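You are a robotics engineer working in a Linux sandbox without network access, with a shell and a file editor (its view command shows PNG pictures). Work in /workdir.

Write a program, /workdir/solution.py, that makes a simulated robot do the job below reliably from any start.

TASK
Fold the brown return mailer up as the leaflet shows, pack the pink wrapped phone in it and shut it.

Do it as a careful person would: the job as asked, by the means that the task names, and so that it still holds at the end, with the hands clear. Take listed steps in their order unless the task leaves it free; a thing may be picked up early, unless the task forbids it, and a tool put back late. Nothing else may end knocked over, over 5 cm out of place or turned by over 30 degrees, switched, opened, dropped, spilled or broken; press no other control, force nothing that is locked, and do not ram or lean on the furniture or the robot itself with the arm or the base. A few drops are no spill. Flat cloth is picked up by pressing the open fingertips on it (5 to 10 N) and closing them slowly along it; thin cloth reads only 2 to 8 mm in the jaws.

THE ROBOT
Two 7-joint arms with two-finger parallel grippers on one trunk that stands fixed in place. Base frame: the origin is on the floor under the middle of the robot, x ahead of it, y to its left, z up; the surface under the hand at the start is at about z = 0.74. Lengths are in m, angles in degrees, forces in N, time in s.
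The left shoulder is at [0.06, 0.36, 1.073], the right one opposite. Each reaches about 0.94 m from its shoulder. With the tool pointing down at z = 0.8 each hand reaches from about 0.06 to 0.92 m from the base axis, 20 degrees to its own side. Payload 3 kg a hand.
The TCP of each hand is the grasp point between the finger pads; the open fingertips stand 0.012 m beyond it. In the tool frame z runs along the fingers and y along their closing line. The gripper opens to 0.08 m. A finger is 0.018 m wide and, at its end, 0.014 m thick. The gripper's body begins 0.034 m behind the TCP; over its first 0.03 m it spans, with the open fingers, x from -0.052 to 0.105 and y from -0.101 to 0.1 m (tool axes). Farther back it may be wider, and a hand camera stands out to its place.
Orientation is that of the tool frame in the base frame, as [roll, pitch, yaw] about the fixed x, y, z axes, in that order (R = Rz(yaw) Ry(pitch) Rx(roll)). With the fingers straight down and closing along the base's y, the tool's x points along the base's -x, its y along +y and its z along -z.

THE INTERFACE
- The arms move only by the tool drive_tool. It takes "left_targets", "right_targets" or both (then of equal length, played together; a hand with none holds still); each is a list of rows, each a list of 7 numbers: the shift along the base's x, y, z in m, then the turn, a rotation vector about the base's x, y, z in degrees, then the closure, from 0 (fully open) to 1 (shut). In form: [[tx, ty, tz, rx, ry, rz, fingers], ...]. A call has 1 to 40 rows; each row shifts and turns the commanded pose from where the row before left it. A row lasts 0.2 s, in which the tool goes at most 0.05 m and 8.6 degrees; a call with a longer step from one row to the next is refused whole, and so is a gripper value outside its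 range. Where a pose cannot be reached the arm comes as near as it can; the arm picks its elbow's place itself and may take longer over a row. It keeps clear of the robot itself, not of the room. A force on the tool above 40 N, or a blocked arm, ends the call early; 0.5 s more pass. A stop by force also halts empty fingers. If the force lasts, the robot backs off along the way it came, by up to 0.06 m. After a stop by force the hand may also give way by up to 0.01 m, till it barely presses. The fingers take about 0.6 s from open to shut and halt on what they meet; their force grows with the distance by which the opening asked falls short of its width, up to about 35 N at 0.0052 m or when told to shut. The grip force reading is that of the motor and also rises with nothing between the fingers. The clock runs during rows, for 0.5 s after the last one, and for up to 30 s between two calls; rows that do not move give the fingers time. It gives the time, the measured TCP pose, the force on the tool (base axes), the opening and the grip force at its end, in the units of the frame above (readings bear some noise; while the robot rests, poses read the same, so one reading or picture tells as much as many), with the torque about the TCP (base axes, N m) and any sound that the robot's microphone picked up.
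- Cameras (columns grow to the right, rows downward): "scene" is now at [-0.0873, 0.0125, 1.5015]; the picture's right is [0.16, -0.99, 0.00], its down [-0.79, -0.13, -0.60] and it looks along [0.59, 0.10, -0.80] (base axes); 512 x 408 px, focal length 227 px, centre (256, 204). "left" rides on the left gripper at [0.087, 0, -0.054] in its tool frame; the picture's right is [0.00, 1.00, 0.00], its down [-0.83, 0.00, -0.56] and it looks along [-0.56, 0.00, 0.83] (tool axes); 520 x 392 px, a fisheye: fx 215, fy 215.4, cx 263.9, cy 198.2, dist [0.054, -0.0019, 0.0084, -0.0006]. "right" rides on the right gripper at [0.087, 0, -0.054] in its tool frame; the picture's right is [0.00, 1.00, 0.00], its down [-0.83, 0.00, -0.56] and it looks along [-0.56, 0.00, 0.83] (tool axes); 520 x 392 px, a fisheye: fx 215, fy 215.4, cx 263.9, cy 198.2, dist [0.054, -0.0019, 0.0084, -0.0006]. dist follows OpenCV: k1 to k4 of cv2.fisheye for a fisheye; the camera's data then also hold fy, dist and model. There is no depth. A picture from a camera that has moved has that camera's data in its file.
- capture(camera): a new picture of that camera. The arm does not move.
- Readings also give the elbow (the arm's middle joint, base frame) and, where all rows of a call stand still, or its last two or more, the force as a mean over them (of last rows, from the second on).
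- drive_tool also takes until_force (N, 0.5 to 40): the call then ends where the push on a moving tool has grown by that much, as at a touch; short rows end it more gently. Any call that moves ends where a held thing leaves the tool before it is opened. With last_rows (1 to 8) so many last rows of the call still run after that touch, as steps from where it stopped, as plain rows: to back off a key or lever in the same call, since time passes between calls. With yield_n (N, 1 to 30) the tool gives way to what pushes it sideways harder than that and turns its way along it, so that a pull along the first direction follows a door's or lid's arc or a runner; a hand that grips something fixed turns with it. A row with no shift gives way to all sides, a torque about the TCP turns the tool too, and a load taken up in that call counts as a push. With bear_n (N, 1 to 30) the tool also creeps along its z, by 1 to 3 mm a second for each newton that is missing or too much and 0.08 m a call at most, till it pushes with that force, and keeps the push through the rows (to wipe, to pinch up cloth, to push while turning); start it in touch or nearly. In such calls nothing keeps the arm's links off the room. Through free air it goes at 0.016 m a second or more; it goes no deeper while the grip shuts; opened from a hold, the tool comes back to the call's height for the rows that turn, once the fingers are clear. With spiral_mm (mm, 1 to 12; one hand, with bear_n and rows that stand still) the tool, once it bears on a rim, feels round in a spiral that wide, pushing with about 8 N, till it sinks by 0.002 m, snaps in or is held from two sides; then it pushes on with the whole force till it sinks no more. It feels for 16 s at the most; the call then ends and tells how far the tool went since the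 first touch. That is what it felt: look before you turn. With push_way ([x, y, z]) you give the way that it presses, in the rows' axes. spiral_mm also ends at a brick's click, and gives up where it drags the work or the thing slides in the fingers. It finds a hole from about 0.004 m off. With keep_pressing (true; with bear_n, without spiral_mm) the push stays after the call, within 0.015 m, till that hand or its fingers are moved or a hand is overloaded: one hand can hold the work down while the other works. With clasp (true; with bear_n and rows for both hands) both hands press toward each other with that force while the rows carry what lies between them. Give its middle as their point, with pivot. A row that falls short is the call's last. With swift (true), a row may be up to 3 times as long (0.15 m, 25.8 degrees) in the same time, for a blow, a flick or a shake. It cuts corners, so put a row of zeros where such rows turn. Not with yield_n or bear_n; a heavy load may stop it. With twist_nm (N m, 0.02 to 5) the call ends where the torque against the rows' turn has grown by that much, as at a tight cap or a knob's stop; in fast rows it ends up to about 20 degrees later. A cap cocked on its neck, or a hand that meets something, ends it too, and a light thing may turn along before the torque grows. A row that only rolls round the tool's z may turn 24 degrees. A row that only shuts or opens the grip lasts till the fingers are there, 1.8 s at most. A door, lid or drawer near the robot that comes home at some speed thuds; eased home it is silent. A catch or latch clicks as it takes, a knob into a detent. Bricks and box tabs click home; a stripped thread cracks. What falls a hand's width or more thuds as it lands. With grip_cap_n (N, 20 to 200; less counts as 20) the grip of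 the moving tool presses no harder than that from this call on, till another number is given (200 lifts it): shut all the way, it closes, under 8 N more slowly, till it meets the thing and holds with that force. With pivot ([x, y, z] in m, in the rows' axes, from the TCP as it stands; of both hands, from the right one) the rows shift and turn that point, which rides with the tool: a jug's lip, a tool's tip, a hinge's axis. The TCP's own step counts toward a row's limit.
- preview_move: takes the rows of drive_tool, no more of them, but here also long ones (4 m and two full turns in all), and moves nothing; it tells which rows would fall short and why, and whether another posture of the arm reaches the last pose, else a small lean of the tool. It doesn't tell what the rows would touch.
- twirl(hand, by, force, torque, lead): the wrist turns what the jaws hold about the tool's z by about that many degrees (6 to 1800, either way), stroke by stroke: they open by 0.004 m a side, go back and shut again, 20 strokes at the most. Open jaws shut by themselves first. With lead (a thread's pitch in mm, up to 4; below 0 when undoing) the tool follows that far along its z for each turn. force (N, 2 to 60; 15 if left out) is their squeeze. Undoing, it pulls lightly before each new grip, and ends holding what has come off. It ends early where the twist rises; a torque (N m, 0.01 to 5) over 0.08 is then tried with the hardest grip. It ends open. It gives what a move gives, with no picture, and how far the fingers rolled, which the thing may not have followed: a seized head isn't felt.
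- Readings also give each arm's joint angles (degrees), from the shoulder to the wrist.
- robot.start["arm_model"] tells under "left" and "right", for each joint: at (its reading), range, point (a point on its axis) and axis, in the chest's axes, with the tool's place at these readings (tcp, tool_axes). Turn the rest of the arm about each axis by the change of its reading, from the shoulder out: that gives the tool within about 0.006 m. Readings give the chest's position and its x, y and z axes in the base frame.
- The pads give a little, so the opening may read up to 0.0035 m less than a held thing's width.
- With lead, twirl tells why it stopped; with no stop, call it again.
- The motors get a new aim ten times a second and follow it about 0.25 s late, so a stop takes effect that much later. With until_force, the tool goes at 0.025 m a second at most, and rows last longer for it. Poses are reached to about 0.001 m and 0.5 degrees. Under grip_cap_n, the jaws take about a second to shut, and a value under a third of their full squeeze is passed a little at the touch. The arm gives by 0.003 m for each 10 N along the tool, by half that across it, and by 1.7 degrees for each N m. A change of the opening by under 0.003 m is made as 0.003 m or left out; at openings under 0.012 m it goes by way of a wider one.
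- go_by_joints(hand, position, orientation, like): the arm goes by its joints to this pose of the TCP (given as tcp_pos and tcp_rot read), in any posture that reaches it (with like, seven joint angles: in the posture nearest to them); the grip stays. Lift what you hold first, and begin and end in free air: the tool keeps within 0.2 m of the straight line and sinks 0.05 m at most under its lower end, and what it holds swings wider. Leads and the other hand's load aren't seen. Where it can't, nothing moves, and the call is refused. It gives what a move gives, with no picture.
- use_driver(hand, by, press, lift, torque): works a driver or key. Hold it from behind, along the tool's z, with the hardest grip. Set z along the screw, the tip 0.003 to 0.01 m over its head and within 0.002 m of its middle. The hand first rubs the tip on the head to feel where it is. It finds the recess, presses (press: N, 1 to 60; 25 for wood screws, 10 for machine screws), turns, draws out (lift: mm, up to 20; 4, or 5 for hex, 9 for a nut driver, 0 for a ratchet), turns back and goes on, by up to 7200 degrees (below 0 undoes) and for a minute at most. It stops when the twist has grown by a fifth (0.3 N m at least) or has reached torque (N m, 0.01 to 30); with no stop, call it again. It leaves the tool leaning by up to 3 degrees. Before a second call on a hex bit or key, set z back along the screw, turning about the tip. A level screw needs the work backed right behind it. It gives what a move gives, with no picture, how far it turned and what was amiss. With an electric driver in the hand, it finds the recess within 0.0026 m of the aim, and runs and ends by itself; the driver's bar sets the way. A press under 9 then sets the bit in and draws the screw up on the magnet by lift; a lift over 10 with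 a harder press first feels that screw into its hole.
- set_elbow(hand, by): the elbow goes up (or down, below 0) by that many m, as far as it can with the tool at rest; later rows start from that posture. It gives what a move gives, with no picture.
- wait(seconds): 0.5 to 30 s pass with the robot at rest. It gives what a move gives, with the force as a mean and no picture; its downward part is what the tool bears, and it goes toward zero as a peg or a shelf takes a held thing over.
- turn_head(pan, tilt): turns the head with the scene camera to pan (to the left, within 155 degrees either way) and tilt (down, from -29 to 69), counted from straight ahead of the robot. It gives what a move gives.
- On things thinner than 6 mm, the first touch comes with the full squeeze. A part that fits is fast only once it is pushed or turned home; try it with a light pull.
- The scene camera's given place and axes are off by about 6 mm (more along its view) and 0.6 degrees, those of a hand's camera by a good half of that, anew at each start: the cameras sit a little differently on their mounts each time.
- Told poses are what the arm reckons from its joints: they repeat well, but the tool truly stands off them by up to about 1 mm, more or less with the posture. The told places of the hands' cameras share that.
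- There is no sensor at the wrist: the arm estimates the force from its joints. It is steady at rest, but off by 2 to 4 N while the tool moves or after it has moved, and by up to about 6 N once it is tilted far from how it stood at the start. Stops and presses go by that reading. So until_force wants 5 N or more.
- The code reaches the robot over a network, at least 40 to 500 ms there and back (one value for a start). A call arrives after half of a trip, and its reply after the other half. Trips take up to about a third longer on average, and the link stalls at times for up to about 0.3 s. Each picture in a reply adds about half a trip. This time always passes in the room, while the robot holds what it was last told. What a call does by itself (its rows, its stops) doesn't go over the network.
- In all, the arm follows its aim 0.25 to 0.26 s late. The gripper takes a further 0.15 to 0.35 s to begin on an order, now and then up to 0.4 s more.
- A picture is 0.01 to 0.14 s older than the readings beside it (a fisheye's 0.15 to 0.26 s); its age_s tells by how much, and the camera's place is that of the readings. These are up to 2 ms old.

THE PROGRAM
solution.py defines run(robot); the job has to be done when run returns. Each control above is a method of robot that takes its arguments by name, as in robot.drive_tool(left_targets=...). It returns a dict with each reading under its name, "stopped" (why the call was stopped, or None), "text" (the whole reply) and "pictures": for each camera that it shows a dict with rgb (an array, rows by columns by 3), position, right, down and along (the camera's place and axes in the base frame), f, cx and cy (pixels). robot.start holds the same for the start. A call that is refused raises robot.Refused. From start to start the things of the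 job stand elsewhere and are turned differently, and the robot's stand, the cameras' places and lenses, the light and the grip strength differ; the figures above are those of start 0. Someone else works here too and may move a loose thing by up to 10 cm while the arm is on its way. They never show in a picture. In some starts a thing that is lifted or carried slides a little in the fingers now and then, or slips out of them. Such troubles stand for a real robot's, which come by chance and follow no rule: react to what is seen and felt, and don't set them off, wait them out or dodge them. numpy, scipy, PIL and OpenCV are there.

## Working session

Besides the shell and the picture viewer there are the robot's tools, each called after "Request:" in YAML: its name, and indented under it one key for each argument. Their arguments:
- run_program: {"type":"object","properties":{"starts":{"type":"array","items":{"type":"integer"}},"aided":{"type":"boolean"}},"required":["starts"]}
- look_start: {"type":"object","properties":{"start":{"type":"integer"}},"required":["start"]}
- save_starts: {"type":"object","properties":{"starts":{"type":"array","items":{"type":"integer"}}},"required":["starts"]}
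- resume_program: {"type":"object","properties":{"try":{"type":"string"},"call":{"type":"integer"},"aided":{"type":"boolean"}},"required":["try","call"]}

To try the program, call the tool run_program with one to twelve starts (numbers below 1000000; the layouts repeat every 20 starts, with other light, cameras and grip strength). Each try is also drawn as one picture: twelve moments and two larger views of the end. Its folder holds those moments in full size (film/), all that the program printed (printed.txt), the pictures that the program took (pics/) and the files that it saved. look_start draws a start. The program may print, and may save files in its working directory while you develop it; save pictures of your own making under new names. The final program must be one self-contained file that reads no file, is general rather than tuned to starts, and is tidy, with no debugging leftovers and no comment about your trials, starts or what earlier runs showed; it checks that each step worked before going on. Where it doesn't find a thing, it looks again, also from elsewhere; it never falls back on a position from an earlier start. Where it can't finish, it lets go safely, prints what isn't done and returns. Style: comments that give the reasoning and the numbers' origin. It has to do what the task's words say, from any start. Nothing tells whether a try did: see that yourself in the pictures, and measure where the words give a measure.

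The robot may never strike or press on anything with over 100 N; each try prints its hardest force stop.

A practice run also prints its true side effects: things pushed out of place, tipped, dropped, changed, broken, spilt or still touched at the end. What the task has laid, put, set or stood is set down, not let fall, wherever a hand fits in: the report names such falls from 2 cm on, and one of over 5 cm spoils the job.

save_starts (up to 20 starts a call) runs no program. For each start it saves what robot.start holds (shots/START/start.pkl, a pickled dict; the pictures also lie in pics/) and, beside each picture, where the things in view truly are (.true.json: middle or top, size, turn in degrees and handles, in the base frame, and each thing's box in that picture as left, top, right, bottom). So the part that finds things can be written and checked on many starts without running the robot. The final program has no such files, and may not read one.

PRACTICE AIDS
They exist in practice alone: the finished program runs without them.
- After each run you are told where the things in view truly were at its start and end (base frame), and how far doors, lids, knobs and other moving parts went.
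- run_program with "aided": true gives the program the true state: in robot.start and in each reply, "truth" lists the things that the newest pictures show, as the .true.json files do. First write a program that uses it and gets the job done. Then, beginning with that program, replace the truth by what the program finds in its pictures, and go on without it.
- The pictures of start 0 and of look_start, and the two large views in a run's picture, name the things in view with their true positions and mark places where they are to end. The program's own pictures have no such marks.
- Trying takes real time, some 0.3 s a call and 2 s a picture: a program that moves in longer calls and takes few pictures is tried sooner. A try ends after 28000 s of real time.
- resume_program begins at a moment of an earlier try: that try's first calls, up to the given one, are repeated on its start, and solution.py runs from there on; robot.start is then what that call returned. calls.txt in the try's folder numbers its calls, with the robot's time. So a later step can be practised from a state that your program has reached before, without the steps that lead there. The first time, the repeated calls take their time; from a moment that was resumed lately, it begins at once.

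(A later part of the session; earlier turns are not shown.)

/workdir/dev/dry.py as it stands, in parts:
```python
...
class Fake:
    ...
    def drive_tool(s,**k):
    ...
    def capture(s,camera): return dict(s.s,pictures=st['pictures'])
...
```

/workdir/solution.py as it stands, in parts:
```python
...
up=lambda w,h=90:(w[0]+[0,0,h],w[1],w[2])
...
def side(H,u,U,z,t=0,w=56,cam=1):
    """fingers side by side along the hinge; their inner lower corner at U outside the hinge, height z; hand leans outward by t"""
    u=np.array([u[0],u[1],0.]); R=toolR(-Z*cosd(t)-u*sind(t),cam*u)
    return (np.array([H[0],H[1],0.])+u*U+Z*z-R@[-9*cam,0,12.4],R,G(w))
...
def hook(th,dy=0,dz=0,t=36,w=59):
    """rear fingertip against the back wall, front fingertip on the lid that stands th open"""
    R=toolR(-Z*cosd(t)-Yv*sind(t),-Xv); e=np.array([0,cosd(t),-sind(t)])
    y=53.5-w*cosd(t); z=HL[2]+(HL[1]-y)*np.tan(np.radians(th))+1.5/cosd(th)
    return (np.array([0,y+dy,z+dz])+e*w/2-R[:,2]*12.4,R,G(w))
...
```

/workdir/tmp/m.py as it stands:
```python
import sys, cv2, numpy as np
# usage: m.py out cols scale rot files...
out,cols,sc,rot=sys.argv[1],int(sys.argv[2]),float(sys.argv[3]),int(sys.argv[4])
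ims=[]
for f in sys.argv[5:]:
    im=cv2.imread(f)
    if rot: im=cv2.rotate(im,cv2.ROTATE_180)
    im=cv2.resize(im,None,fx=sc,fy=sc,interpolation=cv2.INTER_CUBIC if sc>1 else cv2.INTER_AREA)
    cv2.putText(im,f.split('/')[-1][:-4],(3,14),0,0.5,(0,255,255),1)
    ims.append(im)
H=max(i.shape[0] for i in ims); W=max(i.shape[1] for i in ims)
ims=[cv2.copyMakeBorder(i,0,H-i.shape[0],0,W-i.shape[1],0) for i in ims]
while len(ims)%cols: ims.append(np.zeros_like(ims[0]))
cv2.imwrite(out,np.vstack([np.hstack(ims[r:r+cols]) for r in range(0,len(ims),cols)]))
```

View /workdir/tmp/a.png

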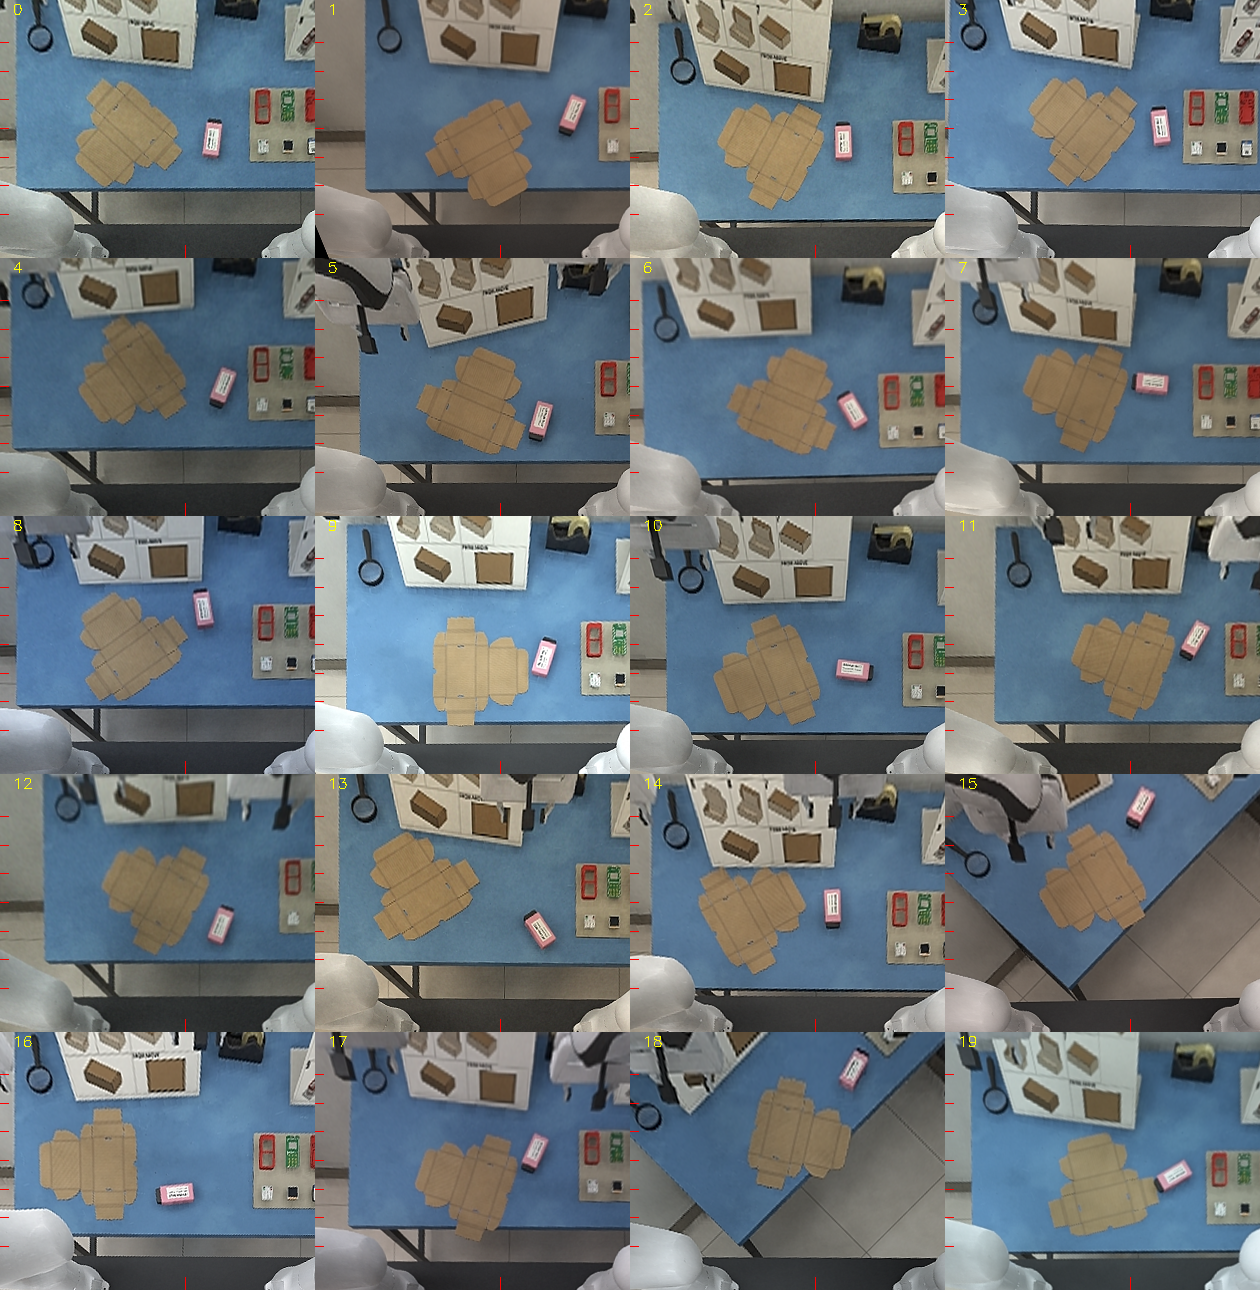

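```bash
cd /workdir; mkdir -p src; cat > src/00_head.py <<'E'
"""Fold the return mailer as its leaflet shows, pack the phone in it and shut it.

Order of work: slide the flat blank to a free spot, raise the front and back walls, turn the
blank to face the robot, fold the four ears in, roll both side walls over into their slots, lay
the phone in, crease the lid's wings and tuck flap, and shut the lid.

Lengths are in mm, angles in degrees, forces in N. Most poses are given in the box frame: its
origin lies on the table under the middle of the base panel, x runs along the long side, y toward
the lid, z up. Side +1 is the end at +x, side -1 the other.
"""
from typing import NamedTuple

import cv2
import numpy as np
from scipy import ndimage
from scipy.spatial.transform import Rotation

LEFT, RIGHT = "left", "right"
HANDS = (LEFT, RIGHT)
OUTWARD = {LEFT: 1, RIGHT: -1}  # the sign of the base's y on each hand's own side
X, Y, Z = np.eye(3)


class Snag(Exception):
    """A step did not go as it should."""


def sin(degrees):
    return np.sin(np.radians(degrees))


def cos(degrees):
    return np.cos(np.radians(degrees))


def wrap(degrees):
    return (degrees + 180) % 360 - 180


def vec(x, y, z=0.0):
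    return np.array([x, y, z], float)


def spin(axis, degrees):
    """The matrix of a turn about a unit axis."""
    return Rotation.from_rotvec(np.asarray(axis, float) * degrees, degrees=True).as_matrix()


def steps(first, last, most):
    """Even values from just after first up to last, no more than most apart."""
    return np.linspace(first, last, max(1, int(np.ceil(abs(last - first) / most))) + 1)[1:]


E
cat > src/10_arms.py <<'E'
# ---------------------------------------------------------------------------------------------
# The arms
# ---------------------------------------------------------------------------------------------

TIP = 12.4  # the fingertips stand this far beyond the TCP
HALF_FINGER = 9.0  # half of a finger's width, along the tool's x
FINGER = 14.0  # a finger's thickness, along the closing line
OPEN = 80.0
FAST = 45.0  # mm a row; the robot allows 50
TURN = 8.0  # degrees a row; the robot allows 8.6
# Elbows out, wrists in mid range: the arms then pass each other and have turn left both ways.
POSTURE_CAMERA_OUT = (10, 10, 20, 140, -30, 48, -38)
POSTURE_CAMERA_BACK = (30, 20, 20, 150, -20, 60, 40)


class Pose(NamedTuple):
    """Where a hand is to be, how wide its jaws are (None: as before) and how fast it goes there."""

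    p: np.ndarray
    R: np.ndarray
    w: float = None
    speed: float = FAST

    def moved(self, shift):
        return self._replace(p=self.p + shift)

    def turned(self, turn, about=(0, 0, 0)):
        return self._replace(p=about + turn @ (self.p - about), R=turn @ self.R)

    def jaws(self, width):
        return self._replace(w=width)

    def slow(self, speed):
        return self._replace(speed=speed)


def leaning(toward, degrees, camera):
    """A hand whose wrist leans that far toward a level direction, its camera on the given side."""
    z = -Z * cos(degrees) - np.asarray(toward) * sin(degrees)
    x = camera - z * (camera @ z)
    x = x / np.linalg.norm(x)
    return np.column_stack([x, np.cross(z, x), z])


def upright(camera):
    return leaning(X, 0, camera)


def touching(point, R, width, corner=0.0):
    """The pose whose fingertips are at point; corner picks their edge along the tool's x."""
    return Pose(point - R @ (corner, 0, TIP), R, width)


def descent(pose, height=22):
    """Down to a pose on the table or the card: the last 7 mm slowly, as the arm lags its aim."""
    return [pose.moved(Z * height).slow(25), pose.moved(Z * 7).slow(8), pose.slow(2)]


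class Arms:
    """Moves the hands through poses that are given in the current frame."""

    def __init__(self, robot):
        self.robot = robot
        self.reply = robot.start
        self.clicks = 0
        self.table = {hand: 740.0 for hand in HANDS}  # as each arm reckons it; set by touch
        self.set_frame(0, 0, 0)
        self.aim = {}
        for hand in HANDS:
            self.aim[hand] = self.reading(hand)

    def set_frame(self, x, y, yaw):
        self.origin, self.axes = vec(x, y), spin(Z, yaw)

    def to_base(self, hand, pose):
        return pose.turned(self.axes).moved(self.origin + Z * self.table[hand])

    def to_frame(self, hand, pose):
        return pose.moved(-self.origin - Z * self.table[hand]).turned(self.axes.T)

    def reading(self, hand):
        R = Rotation.from_euler("xyz", self.reply[hand + "_tcp_rot"], degrees=True).as_matrix()
        return Pose(np.multiply(self.reply[hand + "_tcp_pos"], 1000), R, self.width(hand))

    def aimed(self, hand):
        return self.to_frame(hand, self.aim[hand]).slow(FAST)

    def actual(self, hand):
        return self.to_frame(hand, self.reading(hand))

    def width(self, hand):
        return 1000 * self.reply[hand + "_gripper_width"]

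    def force(self, hand):
        return self.axes.T @ self.reply[hand + "_ft_force"]

    def resync(self, hand):
        """Rows are relative, so take the reading as the aim whenever the hand bears on nothing."""
        self.aim[hand] = self.reading(hand).jaws(self.aim[hand].w)

    def rows(self, hand, way):
        rows, last = [], self.aim[hand]
        for pose in way:
            pose = self.to_base(hand, pose.jaws(last.w) if pose.w is None else pose)
            shift = pose.p - last.p
            turn = Rotation.from_matrix(pose.R @ last.R.T).as_rotvec(degrees=True)
            count = max(np.linalg.norm(shift) / pose.speed, np.linalg.norm(turn) / TURN)
            count = max(1, int(np.ceil(count - 1e-6)))
            closure = np.clip(1 - pose.w / OPEN, 0, 1)
            rows += [np.r_[shift / count / 1000, turn / count, closure].tolist()] * count
            last = pose
        return rows, last

    def move(self, ways, still=0, free=False):
        """Play a list of poses for each hand named; free says that they end in free air."""
        rows, ends = {}, {}
        for hand, way in ways.items():
            rows[hand], ends[hand] = self.rows(hand, way)
        total = max(map(len, rows.values())) + still
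        for own in rows.values():
            own += [[0.0] * 6 + own[-1][6:]] * (total - len(own))
        for first in range(0, total, 40):
            self.take(self.robot.drive_tool(
                **{hand + "_targets": own[first:first + 40] for hand, own in rows.items()}))
            if self.reply["stopped"]:
                return self.stopped(ways, ends, still, free)
        self.aim.update(ends)
        for hand in ways:
            # The hardest push asked for here bends an arm by about 10 mm.
            if np.linalg.norm(self.reading(hand).p - self.aim[hand].p) > (6 if free else 16):
                self.resync(hand)
                raise Snag(f"the {hand} hand did not get where it was sent")
            if free:
                self.resync(hand)

    def stopped(self, ways, ends, still, free):
        for hand in ways:
            self.aim[hand] = self.reading(hand).jaws(ends[hand].w)
        # Card that gives way between closing jaws is reported as lost, though nothing was held.
        rest = max(np.linalg.norm(ends[hand].p - self.aim[hand].p) for hand in ways)
        if "left the tool" not in self.reply["stopped"] or rest > 15:
            raise Snag(self.reply["stopped"])
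        self.move({hand: [way[-1].slow(5)] for hand, way in ways.items()}, still, free)

    def take(self, reply):
        self.reply = reply
        self.clicks += "click" in reply["text"]

    def go(self, hand, way, still=0, free=False):
        self.move({hand: way}, still, free)

    def grip(self, hand, width):
        """Two more rows pass, since the jaws begin up to 0.4 s late."""
        self.go(hand, [self.aimed(hand).jaws(width)], still=2)

    def wait(self, seconds):
        self.take(self.robot.wait(seconds=seconds))

    def unwind(self, hand, posture):
        """Bring the joints back near a posture with the hand where it is, if they have drifted."""
        if np.abs(np.subtract(self.reply[hand + "_joint angles"], posture)).max() < 45:
            return
        self.take(self.robot.go_by_joints(
            hand=hand, position=self.reply[hand + "_tcp_pos"],
            orientation=self.reply[hand + "_tcp_rot"], like=list(posture)))
        self.resync(hand)


E
cat > dev/hook.py <<'E'
# ---- development hooks (not part of the solution) ----
import json
np.set_printoptions(precision=1,suppress=True,linewidth=200)
SHORT={'left ':'L','right ':'R','front ':'f','back ':'b','outer wall':'out','inner wall':'inn','wall top':'top','lid wing':'wing','tuck flap':'tuck'}
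def short(n):
    n=n.replace('brown return mailer ','')
    for k,v in SHORT.items(): n=n.replace(k,v)
    return n
def fi(v,d=0): return ','.join('%.*f'%(d,x) for x in v)
class Spy:
    def __init__(s,r):
        s.r=r; s.start=r.start; s.Refused=r.Refused; s.T={}; s.n=0; s.note(r.start,'start',{})
    def note(s,d,name,kw):
        for t in d.get('truth',[]): s.T[short(t['name'])]=t
        e={k:v for k,v in d.items() if k not in('pictures','text','arm_model')}; e['call']=name; e['n']=s.n; s.n+=1
        if 'camera' in kw: e['camera']=kw['camera']
        e['extra']=[l for l in d.get('text','').split('\n') if l and not l.startswith(('t:','left_','right_','chest','head','stops so far','sound: none'))]
        with open('log.jsonl','a') as f: f.write(json.dumps(e,default=lambda o:np.asarray(o).tolist())+'\n')
    def __getattr__(s,name):
        def call(**kw):
            d=getattr(s.r,name)(**kw); s.note(d,name,kw); return d
        return call
def jt(a): return 'q '+fi(a.reply['left_joint angles'])+' | '+fi(a.reply['right_joint angles'])
E
cat > dev/t1.py <<'E'
def run(robot):
    robot=Spy(robot); a=Arms(robot)
    a.move({h:[a.aimed(h)._replace(p=vec(420,a.aimed(h).p[1],330)),Pose(vec(380,OUTWARD[h]*420,330),upright(OUTWARD[h]*Y),80)] for h in HANDS})
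    e=lambda:[fi(a.reading(h).p-a.aim[h].p,1) for h in HANDS]
    print(e(),jt(a)); a.wait(1); print(e())
    a.take(robot.turn_head(pan=10,tilt=56))
    for c in ('scene',LEFT,RIGHT): robot.capture(camera=c)
    m=robot.T['brown return mailer']; c=np.multiply(m['centre'],1000)+spin(Z,m['yaw'])@(0,50,0)
    a.set_frame(min(c[0],470),c[1],0)
    for k,(cam,d,z) in enumerate(((0,160,200),(55,170,260),(-35,190,240))):
        U={h:spin(Z,cam*OUTWARD[h])@(OUTWARD[h]*Y) for h in HANDS}
        a.move({h:[Pose(U[h]*d+vec(0 if cam>=0 else -150,OUTWARD[h]*(40 if cam else 0),z),leaning(U[h],5,U[h]),80)] for h in HANDS}); print(e(),jt(a))
        for h in HANDS: robot.capture(camera=h)
E
cat > mk.sh <<'E'
#!/bin/bash
# usage: mk.sh [devfile...]  : builds solution.py from src/ (+ dev hooks)
cd /workdir
if [ $# -eq 0 ]; then cat src/*.py > solution.py; else cat src/*.py dev/hook.py "$@" > solution.py; fi
python3 -m py_compile solution.py && echo built $(wc -l < solution.py)
E
chmod +x mk.sh; ./mk.sh dev/t1.py
```

```text
built 257
```

Request:
run_program:
  starts: [2,15,16,19]
  aided: true

```text
start 2: the program ran to its end; ended at 21 s after 15 calls; force stops 0; side effects: none; picture: runs/085_start2/film.png
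truly, at the start (base frame, m): brown return mailer middle [0.411, 0.101, 0.741], turned -28.0 degrees; pink wrapped phone middle [0.456, -0.101, 0.751], turned 1.0 degrees; brown return mailer inside top [0.413, 0.105, 0.743], turned -28.0 degrees; brown return mailer tuck flap middle [0.513, 0.291, 0.741], turned to -0.0 degrees (shut 90.0, open 0.0); brown return mailer lid middle [0.48, 0.231, 0.741], turned to -0.0 degrees (shut 90.0, open 0.0); brown return mailer left lid wing middle [0.395, 0.278, 0.741], turned to 0.0 degrees (shut 90.0, open 0.0); brown return mailer right inner wall middle [0.558, 0.023, 0.741], turned to 0.0 degrees (shut 90.0, open 0.0); brown return mailer right front ear middle [0.476, -0.015, 0.741], turned to -0.0 degrees (shut 90.0, open 0.0); brown return mailer right wall top middle [0.536, 0.035, 0.741], turned to 0.0 degrees (shut 90.0, open 0.0); brown return mailer right lid wing middle [0.567, 0.186, 0.741], turned to 0.0 degrees (shut 90.0, open 0.0); brown return mailer right outer wall middle [0.513, 0.047, 0.741], turned to -0.0 degrees (shut 90.0, open 0.0); brown return mailer back wall middle [0.446, 0.167, 0.741], turned to -0.0 degrees (shut 90.0, open 0.0); leaflet middle [0.726, 0.158, 0.873], turned -99.0 degrees; brown return mailer left back ear middle [0.347, 0.218, 0.741], turned to 0.0 degrees (shut 90.0, open 0.0); red front shell middle [0.464, -0.318, 0.751], turned -90.0 degrees; tape dispenser middle [0.81, -0.23, 0.776], turned -98.0 degrees
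truly, at the end (base frame, m): brown return mailer middle [0.411, 0.101, 0.741], turned -28.0 degrees; pink wrapped phone middle [0.456, -0.101, 0.751], turned 1.0 degrees; brown return mailer inside top [0.413, 0.105, 0.743], turned -28.0 degrees; brown return mailer left lid wing middle [0.395, 0.278, 0.741], turned to 0.0 degrees (shut 90.0, open 0.0); brown return mailer front wall middle [0.376, 0.036, 0.741], turned to 0.0 degrees (shut 90.0, open 0.0); brown return mailer right front ear middle [0.476, -0.015, 0.741], turned to -0.0 degrees (shut 90.0, open 0.0); brown return mailer tuck flap middle [0.513, 0.291, 0.741], turned to -0.0 degrees (shut 90.0, open 0.0); brown return mailer left back ear middle [0.347, 0.218, 0.741], turned to 0.0 degrees (shut 90.0, open 0.0); brown return mailer lid middle [0.48, 0.231, 0.741], turned to -0.0 degrees (shut 90.0, open 0.0); brown return mailer right outer wall middle [0.513, 0.047, 0.741], turned to -0.0 degrees (shut 90.0, open 0.0); brown return mailer right wall top middle [0.536, 0.035, 0.741], turned to 0.0 degrees (shut 90.0, open 0.0); brown return mailer right inner wall middle [0.558, 0.023, 0.741], turned to 0.0 degrees (shut 90.0, open 0.0); brown return mailer back wall middle [0.446, 0.167, 0.741], turned to -0.0 degrees (shut 90.0, open 0.0); brown return mailer left front ear middle [0.278, 0.09, 0.741], turned to -0.0 degrees (shut 90.0, open 0.0); brown return mailer left outer wall middle [0.309, 0.156, 0.741], turned to -0.0 degrees (shut 90.0, open 0.0); brown return mailer left wall top middle [0.286, 0.168, 0.741], turned to 0.0 degrees (shut 90.0, open 0.0)
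truly, parts that move: brown return mailer tuck flap turns from 90 (shut) to 0 (open) degrees: -0 at the start, -0 to -0 on the way, -0 at the end; brown return mailer lid turns from 90 (shut) to 0 (open) degrees: -0 at the start, -0 to -0 on the way, -0 at the end; brown return mailer left lid wing turns from 90 (shut) to 0 (open) degrees: 0 at the start, 0 to 0 on the way, 0 at the end; brown return mailer right inner wall turns from 90 (shut) to 0 (open) degrees: 0 at the start, 0 to 0 on the way, 0 at the end; brown return mailer right front ear turns from 90 (shut) to 0 (open) degrees: -0 at the start, -0 to -0 on the way, -0 at the end; brown return mailer right wall top turns from 90 (shut) to 0 (open) degrees: 0 at the start, 0 to 0 on the way, 0 at the end; brown return mailer right lid wing turns from 90 (shut) to 0 (open) degrees: 0 at the start, 0 to 0 on the way, 0 at the end; brown return mailer right outer wall turns from 90 (shut) to 0 (open) degrees: -0 at the start, -0 to -0 on the way, -0 at the end
['0.6,-0.5,0.0', '-0.1,0.0,-0.4'] q 15,-44,-23,156,-17,67,-85 | 23,-47,-30,155,-23,70,-80
['0.5,-0.2,0.0', '0.0,0.4,-0.3']
['0.4,0.4,0.0', '-0.2,-1.0,0.5'] q 29,-18,-24,159,-4,37,-80 | 52,3,-10,137,7,37,-53
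['-0.3,-0.4,0.4', '0.1,0.5,0.3'] q 61,-80,-48,174,-49,80,22 | 56,-16,2,148,-3,42,25
['0.7,-0.3,-0.1', '0.3,0.8,0.0'] q 75,-83,-69,155,-64,90,-73 | 63,-9,-22,143,2,44,-85

start 15: the program ran to its end; ended at 18 s after 15 calls; force stops 0; side effects: none; picture: runs/085_start15/film.png
truly, at the start (base frame, m): brown return mailer middle [0.594, 0.06, 0.741], turned 30.0 degrees; pink wrapped phone middle [0.818, -0.062, 0.751], turned 150.0 degrees; brown return mailer inside top [0.592, 0.064, 0.743], turned 30.0 degrees; brown return mailer tuck flap middle [0.487, 0.247, 0.741], turned to -0.0 degrees (shut 90.0, open 0.0); brown return mailer lid middle [0.521, 0.187, 0.741], turned to -0.0 degrees (shut 90.0, open 0.0); brown return mailer left lid wing middle [0.435, 0.14, 0.741], turned to 0.0 degrees (shut 90.0, open 0.0); brown return mailer back wall middle [0.557, 0.125, 0.741], turned to -0.0 degrees (shut 90.0, open 0.0); brown return mailer right lid wing middle [0.605, 0.237, 0.741], turned to 0.0 degrees (shut 90.0, open 0.0); brown return mailer left back ear middle [0.461, 0.067, 0.741], turned to 0.0 degrees (shut 90.0, open 0.0); brown return mailer right back ear middle [0.655, 0.179, 0.741], turned to 0.0 degrees (shut 90.0, open 0.0); brown return mailer left outer wall middle [0.493, 0.002, 0.741], turned to -0.0 degrees (shut 90.0, open 0.0); brown return mailer left wall top middle [0.471, -0.011, 0.741], turned to -0.0 degrees (shut 90.0, open 0.0); brown return mailer left inner wall middle [0.449, -0.023, 0.741], turned to -0.0 degrees (shut 90.0, open 0.0); brown return mailer right outer wall middle [0.694, 0.118, 0.741], turned to -0.0 degrees (shut 90.0, open 0.0); brown return mailer right wall top middle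 [0.717, 0.131, 0.741], turned to 0.0 degrees (shut 90.0, open 0.0); brown return mailer front wall middle [0.631, -0.004, 0.741], turned to 0.0 degrees (shut 90.0, open 0.0)
truly, at the end (base frame, m): brown return mailer middle [0.594, 0.06, 0.741], turned 30.0 degrees; pink wrapped phone middle [0.818, -0.062, 0.751], turned 150.0 degrees; brown return mailer inside top [0.592, 0.064, 0.743], turned 30.0 degrees; brown return mailer left inner wall middle [0.449, -0.023, 0.741], turned to -0.0 degrees (shut 90.0, open 0.0); brown return mailer tuck flap middle [0.487, 0.247, 0.741], turned to -0.0 degrees (shut 90.0, open 0.0); brown return mailer left wall top middle [0.471, -0.011, 0.741], turned to -0.0 degrees (shut 90.0, open 0.0); brown return mailer left front ear middle [0.533, -0.059, 0.741], turned to -0.0 degrees (shut 90.0, open 0.0); brown return mailer left outer wall middle [0.493, 0.002, 0.741], turned to -0.0 degrees (shut 90.0, open 0.0); brown return mailer lid middle [0.521, 0.187, 0.741], turned to -0.0 degrees (shut 90.0, open 0.0); brown return mailer left lid wing middle [0.435, 0.14, 0.741], turned to 0.0 degrees (shut 90.0, open 0.0); brown return mailer left back ear middle [0.461, 0.067, 0.741], turned to 0.0 degrees (shut 90.0, open 0.0); brown return mailer right lid wing middle [0.605, 0.237, 0.741], turned to 0.0 degrees (shut 90.0, open 0.0); brown return mailer back wall middle [0.557, 0.125, 0.741], turned to -0.0 degrees (shut 90.0, open 0.0); brown return mailer front wall middle [0.631, -0.004, 0.741], turned to 0.0 degrees (shut 90.0, open 0.0); brown return mailer right back ear middle [0.655, 0.179, 0.741], turned to 0.0 degrees (shut 90.0, open 0.0); magnifying glass middle [0.672, 0.544, 0.749], turned -128.0 degrees
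truly, parts that move: brown return mailer tuck flap turns from 90 (shut) to 0 (open) degrees: -0 at the start, -0 to -0 on the way, -0 at the end; brown return mailer lid turns from 90 (shut) to 0 (open) degrees: -0 at the start, -0 to -0 on the way, -0 at the end; brown return mailer left lid wing turns from 90 (shut) to 0 (open) degrees: 0 at the start, 0 to 0 on the way, 0 at the end; brown return mailer back wall turns from 90 (shut) to 0 (open) degrees: -0 at the start, -0 to -0 on the way, -0 at the end; brown return mailer right lid wing turns from 90 (shut) to 0 (open) degrees: 0 at the start, 0 to 0 on the way, 0 at the end; brown return mailer left back ear turns from 90 (shut) to 0 (open) degrees: 0 at the start, 0 to 0 on the way, 0 at the end; brown return mailer right back ear turns from 90 (shut) to 0 (open) degrees: 0 at the start, 0 to 0 on the way, 0 at the end; brown return mailer left outer wall turns from 90 (shut) to 0 (open) degrees: -0 at the start, -0 to -0 on the way, -0 at the end
['0.6,0.0,0.2', '0.4,0.0,-0.1'] q 19,-46,-27,155,-20,68,-83 | 19,-46,-27,156,-20,68,-83
['0.5,-0.3,0.2', '0.3,0.3,-0.2']
['0.8,-0.1,-0.1', '-0.1,1.0,-0.2'] q 38,-10,-27,152,0,37,-78 | 45,4,-9,136,8,37,-60
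['0.6,0.2,-0.3', '0.7,0.3,0.0'] q 26,-46,-4,171,-2,50,-10 | 49,-18,2,151,-1,42,17
['0.6,-0.2,-0.8', '0.7,1.4,0.3'] q 45,-27,-38,155,-16,50,-105 | 55,-8,-20,142,3,46,-92

start 16: the program ran to its end; ended at 17 s after 15 calls; force stops 0; side effects: none; picture: runs/085_start16/film.png
truly, at the start (base frame, m): brown return mailer middle [0.476, 0.27, 0.741], turned 1.0 degrees; pink wrapped phone middle [0.369, 0.044, 0.751], turned 97.0 degrees; brown return mailer inside top [0.476, 0.274, 0.743], turned 1.0 degrees; brown return mailer tuck flap middle [0.471, 0.486, 0.741], turned to -0.0 degrees (shut 90.0, open 0.0); brown return mailer lid middle [0.473, 0.417, 0.741], turned to -0.0 degrees (shut 90.0, open 0.0); brown return mailer left lid wing middle [0.375, 0.416, 0.741], turned to 0.0 degrees (shut 90.0, open 0.0); brown return mailer back wall middle [0.475, 0.344, 0.741], turned to -0.0 degrees (shut 90.0, open 0.0); brown return mailer right lid wing middle [0.57, 0.421, 0.741], turned to 0.0 degrees (shut 90.0, open 0.0); brown return mailer left back ear middle [0.363, 0.34, 0.741], turned to 0.0 degrees (shut 90.0, open 0.0); brown return mailer right back ear middle [0.586, 0.346, 0.741], turned to 0.0 degrees (shut 90.0, open 0.0); brown return mailer left outer wall middle [0.36, 0.267, 0.741], turned to -0.0 degrees (shut 90.0, open 0.0); brown return mailer left wall top middle [0.335, 0.267, 0.741], turned to 0.0 degrees (shut 90.0, open 0.0); brown return mailer front wall middle [0.478, 0.197, 0.741], turned to 0.0 degrees (shut 90.0, open 0.0); brown return mailer right front ear middle [0.59, 0.2, 0.741], turned to -0.0 degrees (shut 90.0, open 0.0); brown return mailer left inner wall middle [0.31, 0.266, 0.741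], turned to 0.0 degrees (shut 90.0, open 0.0); brown return mailer right outer wall middle [0.592, 0.273, 0.741], turned to -0.0 degrees (shut 90.0, open 0.0)
truly, at the end (base frame, m): brown return mailer middle [0.476, 0.27, 0.741], turned 1.0 degrees; pink wrapped phone middle [0.369, 0.044, 0.751], turned 97.0 degrees; brown return mailer inside top [0.476, 0.274, 0.743], turned 1.0 degrees; brown return mailer tuck flap middle [0.471, 0.486, 0.741], turned to -0.0 degrees (shut 90.0, open 0.0); brown return mailer front wall middle [0.478, 0.197, 0.741], turned to 0.0 degrees (shut 90.0, open 0.0); brown return mailer left front ear middle [0.366, 0.195, 0.741], turned to -0.0 degrees (shut 90.0, open 0.0); brown return mailer lid middle [0.473, 0.417, 0.741], turned to -0.0 degrees (shut 90.0, open 0.0); brown return mailer left lid wing middle [0.375, 0.416, 0.741], turned to 0.0 degrees (shut 90.0, open 0.0); brown return mailer left outer wall middle [0.36, 0.267, 0.741], turned to -0.0 degrees (shut 90.0, open 0.0); brown return mailer right lid wing middle [0.57, 0.421, 0.741], turned to 0.0 degrees (shut 90.0, open 0.0); brown return mailer left wall top middle [0.335, 0.267, 0.741], turned to 0.0 degrees (shut 90.0, open 0.0); brown return mailer back wall middle [0.475, 0.344, 0.741], turned to -0.0 degrees (shut 90.0, open 0.0); brown return mailer right front ear middle [0.59, 0.2, 0.741], turned to -0.0 degrees (shut 90.0, open 0.0); brown return mailer left inner wall middle [0.31, 0.266, 0.741], turned to 0.0 degrees (shut 90.0, open 0.0); brown return mailer left back ear middle [0.363, 0.34, 0.741], turned to 0.0 degrees (shut 90.0, open 0.0); brown return mailer right outer wall middle [0.592, 0.273, 0.741], turned to -0.0 degrees (shut 90.0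, open 0.0)
truly, parts that move: brown return mailer tuck flap turns from 90 (shut) to 0 (open) degrees: -0 at the start, -0 to -0 on the way, -0 at the end; brown return mailer lid turns from 90 (shut) to 0 (open) degrees: -0 at the start, -0 to -0 on the way, -0 at the end; brown return mailer left lid wing turns from 90 (shut) to 0 (open) degrees: 0 at the start, 0 to 0 on the way, 0 at the end; brown return mailer back wall turns from 90 (shut) to 0 (open) degrees: -0 at the start, -0 to -0 on the way, -0 at the end; brown return mailer right lid wing turns from 90 (shut) to 0 (open) degrees: 0 at the start, 0 to 0 on the way, 0 at the end; brown return mailer left back ear turns from 90 (shut) to 0 (open) degrees: 0 at the start, 0 to 0 on the way, 0 at the end; brown return mailer right back ear turns from 90 (shut) to 0 (open) degrees: 0 at the start, 0 to 0 on the way, 0 at the end; brown return mailer left outer wall turns from 90 (shut) to 0 (open) degrees: -0 at the start, -0 to -0 on the way, -0 at the end
['0.8,-0.4,-0.1', '0.3,0.6,-0.3'] q 4,-42,-14,156,-10,66,-92 | 27,-49,-34,155,-26,71,-78
['0.7,-0.5,0.1', '0.2,0.2,0.1']
['0.5,0.0,-0.2', '-0.8,-0.4,-1.0'] q 10,-8,-28,149,1,40,-108 | 61,26,-11,104,11,47,-46
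['0.6,-0.5,-0.7', '0.6,-0.9,-0.2'] q -11,-48,-12,171,-6,53,-51 | 80,12,-17,115,1,48,28
['0.5,-0.3,0.1', '0.6,0.1,-0.2'] q 15,-20,-39,149,-12,52,-139 | 61,16,-10,113,10,51,-80

start 19: the program ran to its end; ended at 23 s after 15 calls; force stops 0; side effects: none; picture: runs/085_start19/film.png
truly, at the start (base frame, m): brown return mailer middle [0.358, 0.084, 0.741], turned -77.0 degrees; pink wrapped phone middle [0.436, -0.154, 0.751], turned 120.0 degrees; brown return mailer inside top [0.362, 0.085, 0.743], turned -77.0 degrees; brown return mailer left lid wing middle [0.48, 0.213, 0.741], turned to 0.0 degrees (shut 90.0, open 0.0); tape dispenser middle [0.81, -0.23, 0.776], turned -98.0 degrees; brown return mailer left back ear middle [0.403, 0.21, 0.741], turned to 0.0 degrees (shut 90.0, open 0.0); red front shell middle [0.464, -0.318, 0.751], turned -90.0 degrees; leaflet middle [0.736, 0.17, 0.873], turned -98.0 degrees; brown return mailer lid middle [0.501, 0.118, 0.741], turned to -0.0 degrees (shut 90.0, open 0.0); brown return mailer tuck flap middle [0.568, 0.133, 0.741], turned to -0.0 degrees (shut 90.0, open 0.0); brown return mailer left inner wall middle [0.32, 0.247, 0.741], turned to 0.0 degrees (shut 90.0, open 0.0); brown return mailer left wall top middle [0.326, 0.222, 0.741], turned to 0.0 degrees (shut 90.0, open 0.0); brown return mailer left outer wall middle [0.332, 0.197, 0.741], turned to -0.0 degrees (shut 90.0, open 0.0); brown return mailer back wall middle [0.43, 0.101, 0.741], turned to -0.0 degrees (shut 90.0, open 0.0); green keypad board middle [0.464, -0.403, 0.754], turned -90.0 degrees; brown return mailer left front ear middle [0.262, 0.176, 0.741], turned to -0.0 degrees (shut 90.0, open 0.0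)
truly, at the end (base frame, m): brown return mailer middle [0.358, 0.084, 0.741], turned -77.0 degrees; pink wrapped phone middle [0.436, -0.154, 0.751], turned 120.0 degrees; brown return mailer inside top [0.362, 0.085, 0.743], turned -77.0 degrees; brown return mailer right inner wall middle [0.396, -0.078, 0.741], turned to 0.0 degrees (shut 90.0, open 0.0); brown return mailer right wall top middle [0.391, -0.054, 0.741], turned to 0.0 degrees (shut 90.0, open 0.0); brown return mailer left inner wall middle [0.32, 0.247, 0.741], turned to 0.0 degrees (shut 90.0, open 0.0); brown return mailer right outer wall middle [0.385, -0.029, 0.741], turned to -0.0 degrees (shut 90.0, open 0.0); brown return mailer left wall top middle [0.326, 0.222, 0.741], turned to 0.0 degrees (shut 90.0, open 0.0); brown return mailer right front ear middle [0.313, -0.041, 0.741], turned to -0.0 degrees (shut 90.0, open 0.0); brown return mailer left back ear middle [0.403, 0.21, 0.741], turned to 0.0 degrees (shut 90.0, open 0.0); brown return mailer left outer wall middle [0.332, 0.197, 0.741], turned to -0.0 degrees (shut 90.0, open 0.0); brown return mailer right back ear middle [0.455, -0.008, 0.741], turned to 0.0 degrees (shut 90.0, open 0.0); brown return mailer left lid wing middle [0.48, 0.213, 0.741], turned to 0.0 degrees (shut 90.0, open 0.0); brown return mailer left front ear middle [0.262, 0.176, 0.741], turned to -0.0 degrees (shut 90.0, open 0.0); brown return mailer front wall middle [0.286, 0.067, 0.741], turned to 0.0 degrees (shut 90.0, open 0.0); brown return mailer back wall middle [0.43, 0.101, 0.741], turned to -0.0 degrees (shut 90.0, open 0.0)
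truly, parts that move: brown return mailer left lid wing turns from 90 (shut) to 0 (open) degrees: 0 at the start, 0 to 0 on the way, 0 at the end; brown return mailer left back ear turns from 90 (shut) to 0 (open) degrees: 0 at the start, 0 to 0 on the way, 0 at the end; brown return mailer lid turns from 90 (shut) to 0 (open) degrees: -0 at the start, -0 to -0 on the way, -0 at the end; brown return mailer tuck flap turns from 90 (shut) to 0 (open) degrees: -0 at the start, -0 to -0 on the way, -0 at the end; brown return mailer left inner wall turns from 90 (shut) to 0 (open) degrees: 0 at the start, 0 to 0 on the way, 0 at the end; brown return mailer left wall top turns from 90 (shut) to 0 (open) degrees: 0 at the start, 0 to 0 on the way, 0 at the end; brown return mailer left outer wall turns from 90 (shut) to 0 (open) degrees: -0 at the start, -0 to -0 on the way, -0 at the end; brown return mailer back wall turns from 90 (shut) to 0 (open) degrees: -0 at the start, -0 to -0 on the way, -0 at the end
['0.5,0.0,0.0', '0.6,0.3,-0.5'] q 15,-44,-24,155,-18,68,-85 | 17,-45,-26,155,-19,68,-84
['0.5,0.0,0.0', '0.6,0.5,-0.5']
['-0.2,-0.2,-0.2', '-0.2,0.5,0.0'] q 32,-21,-19,162,-3,36,-73 | 44,-5,-4,147,6,35,-55
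['0.9,-0.3,0.4', '0.6,0.3,0.2'] q 79,-87,-51,174,-54,86,39 | 45,-27,14,158,6,44,18
['0.7,-0.9,-0.7', '0.5,0.8,0.0'] q 80,-84,-68,159,-62,90,-65 | 55,-18,-17,153,-0,44,-86
```

```bash
cd /workdir; ls runs | tail -4; ls runs/085*/pics | head -30
```

```text
085_start15
085_start16
085_start19
085_start2
runs/085_start15/pics:
000_left.json
000_left.png
000_right.json
000_right.png
000_scene.json
000_scene.png
005_scene.json
005_scene.png
006_left.json
006_left.png
007_right.json
007_right.png
009_left.json
009_left.png
010_right.json
010_right.png
013_left.json
013_left.png
014_right.json
014_right.png
016_left.json
016_left.png
017_right.json
017_right.png

runs/085_start16/pics:
000_left.json
000_left.png
000_right.json
```

```bash
cd /workdir; r=runs/085_start15/pics; q=runs/085_start2/pics; python3 tmp/m.py tmp/a.png 4 0.75 0 $r/005_scene.png $r/006_left.png $r/007_right.png $r/009_left.png $q/005_scene.png $q/006_left.png $q/007_right.png $q/009_left.png $q/010_right.png $q/013_left.png $q/014_right.png $q/017_right.png
```

```text
[ WARN:0@0.072] global loadsave.cpp:275 findDecoder imread_('runs/085_start2/pics/017_right.png'): can't open/read file: check file path/integrity
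Traceback (most recent call last):
  File "/workdir/tmp/m.py", line 8, in <module>
    im=cv2.resize(im,None,fx=sc,fy=sc,interpolation=cv2.INTER_CUBIC if sc>1 else cv2.INTER_AREA)
cv2.error: OpenCV(4.12.0) /io/opencv/modules/imgproc/src/resize.cpp:4208: error: (-215:Assertion failed) !ssize.empty() in function 'resize'
```

View /workdir/tmp/a.png

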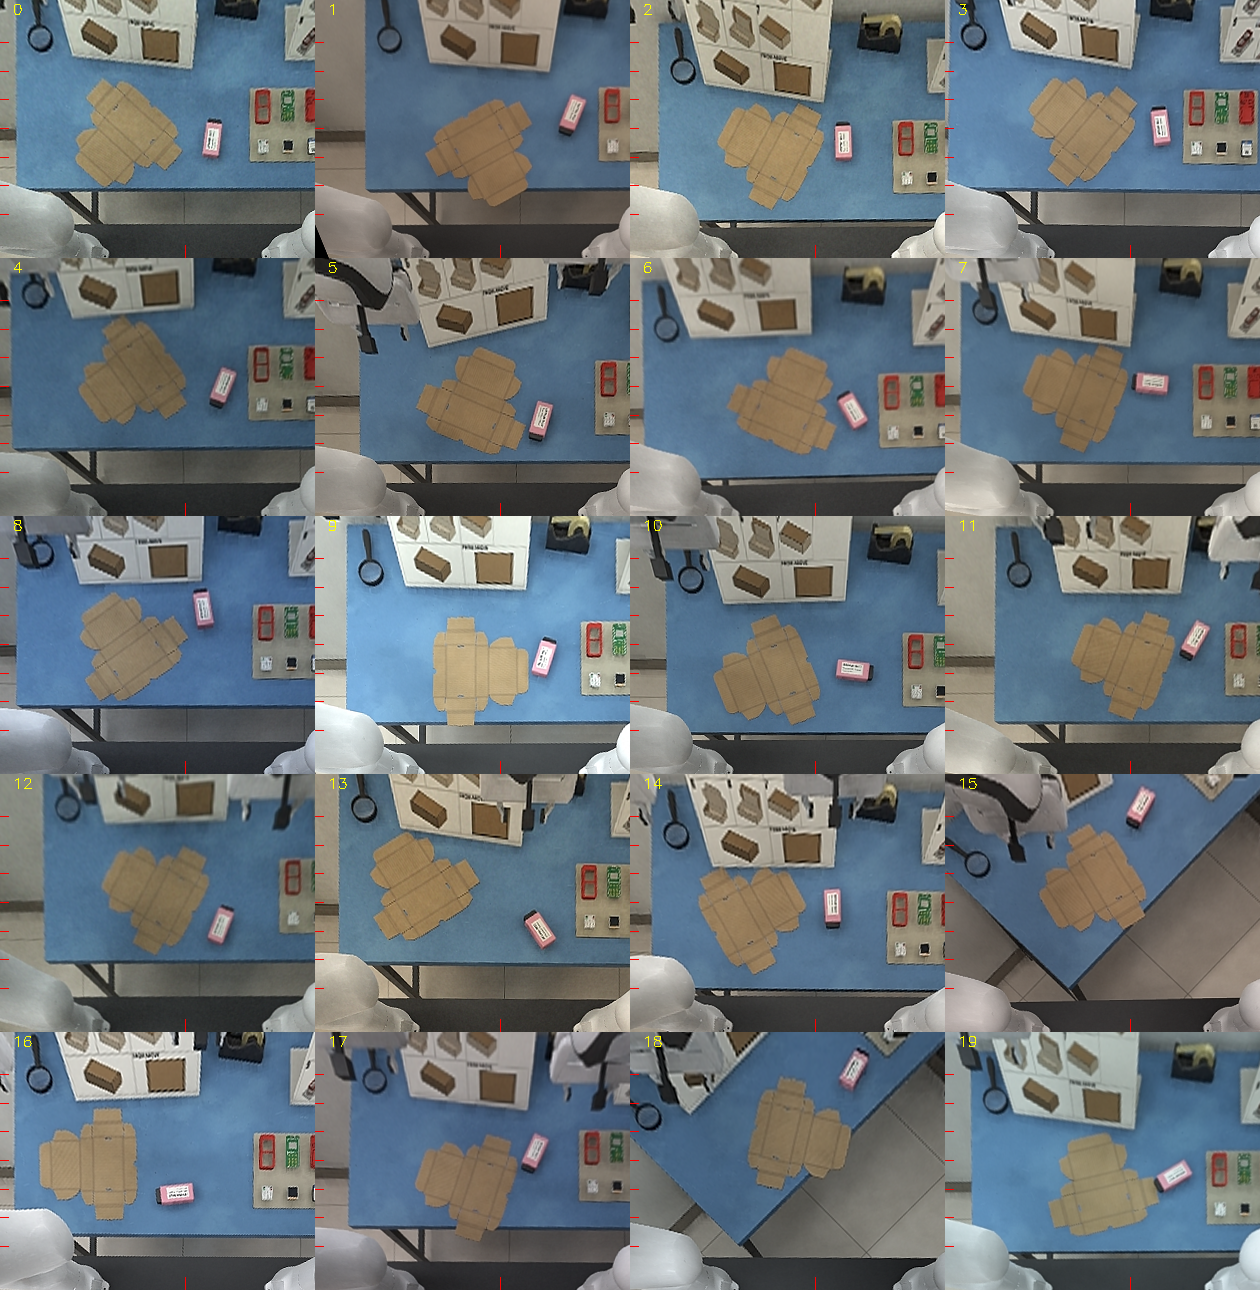

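```bash
cd /workdir; python3 tmp/m.py tmp/b.png 4 0.75 0 $(ls runs/085_start15/pics/*.png | sed -n '4,7p') $(ls runs/085_start2/pics/*.png | sed -n '4,11p') && echo ok
```

```text
ok
```

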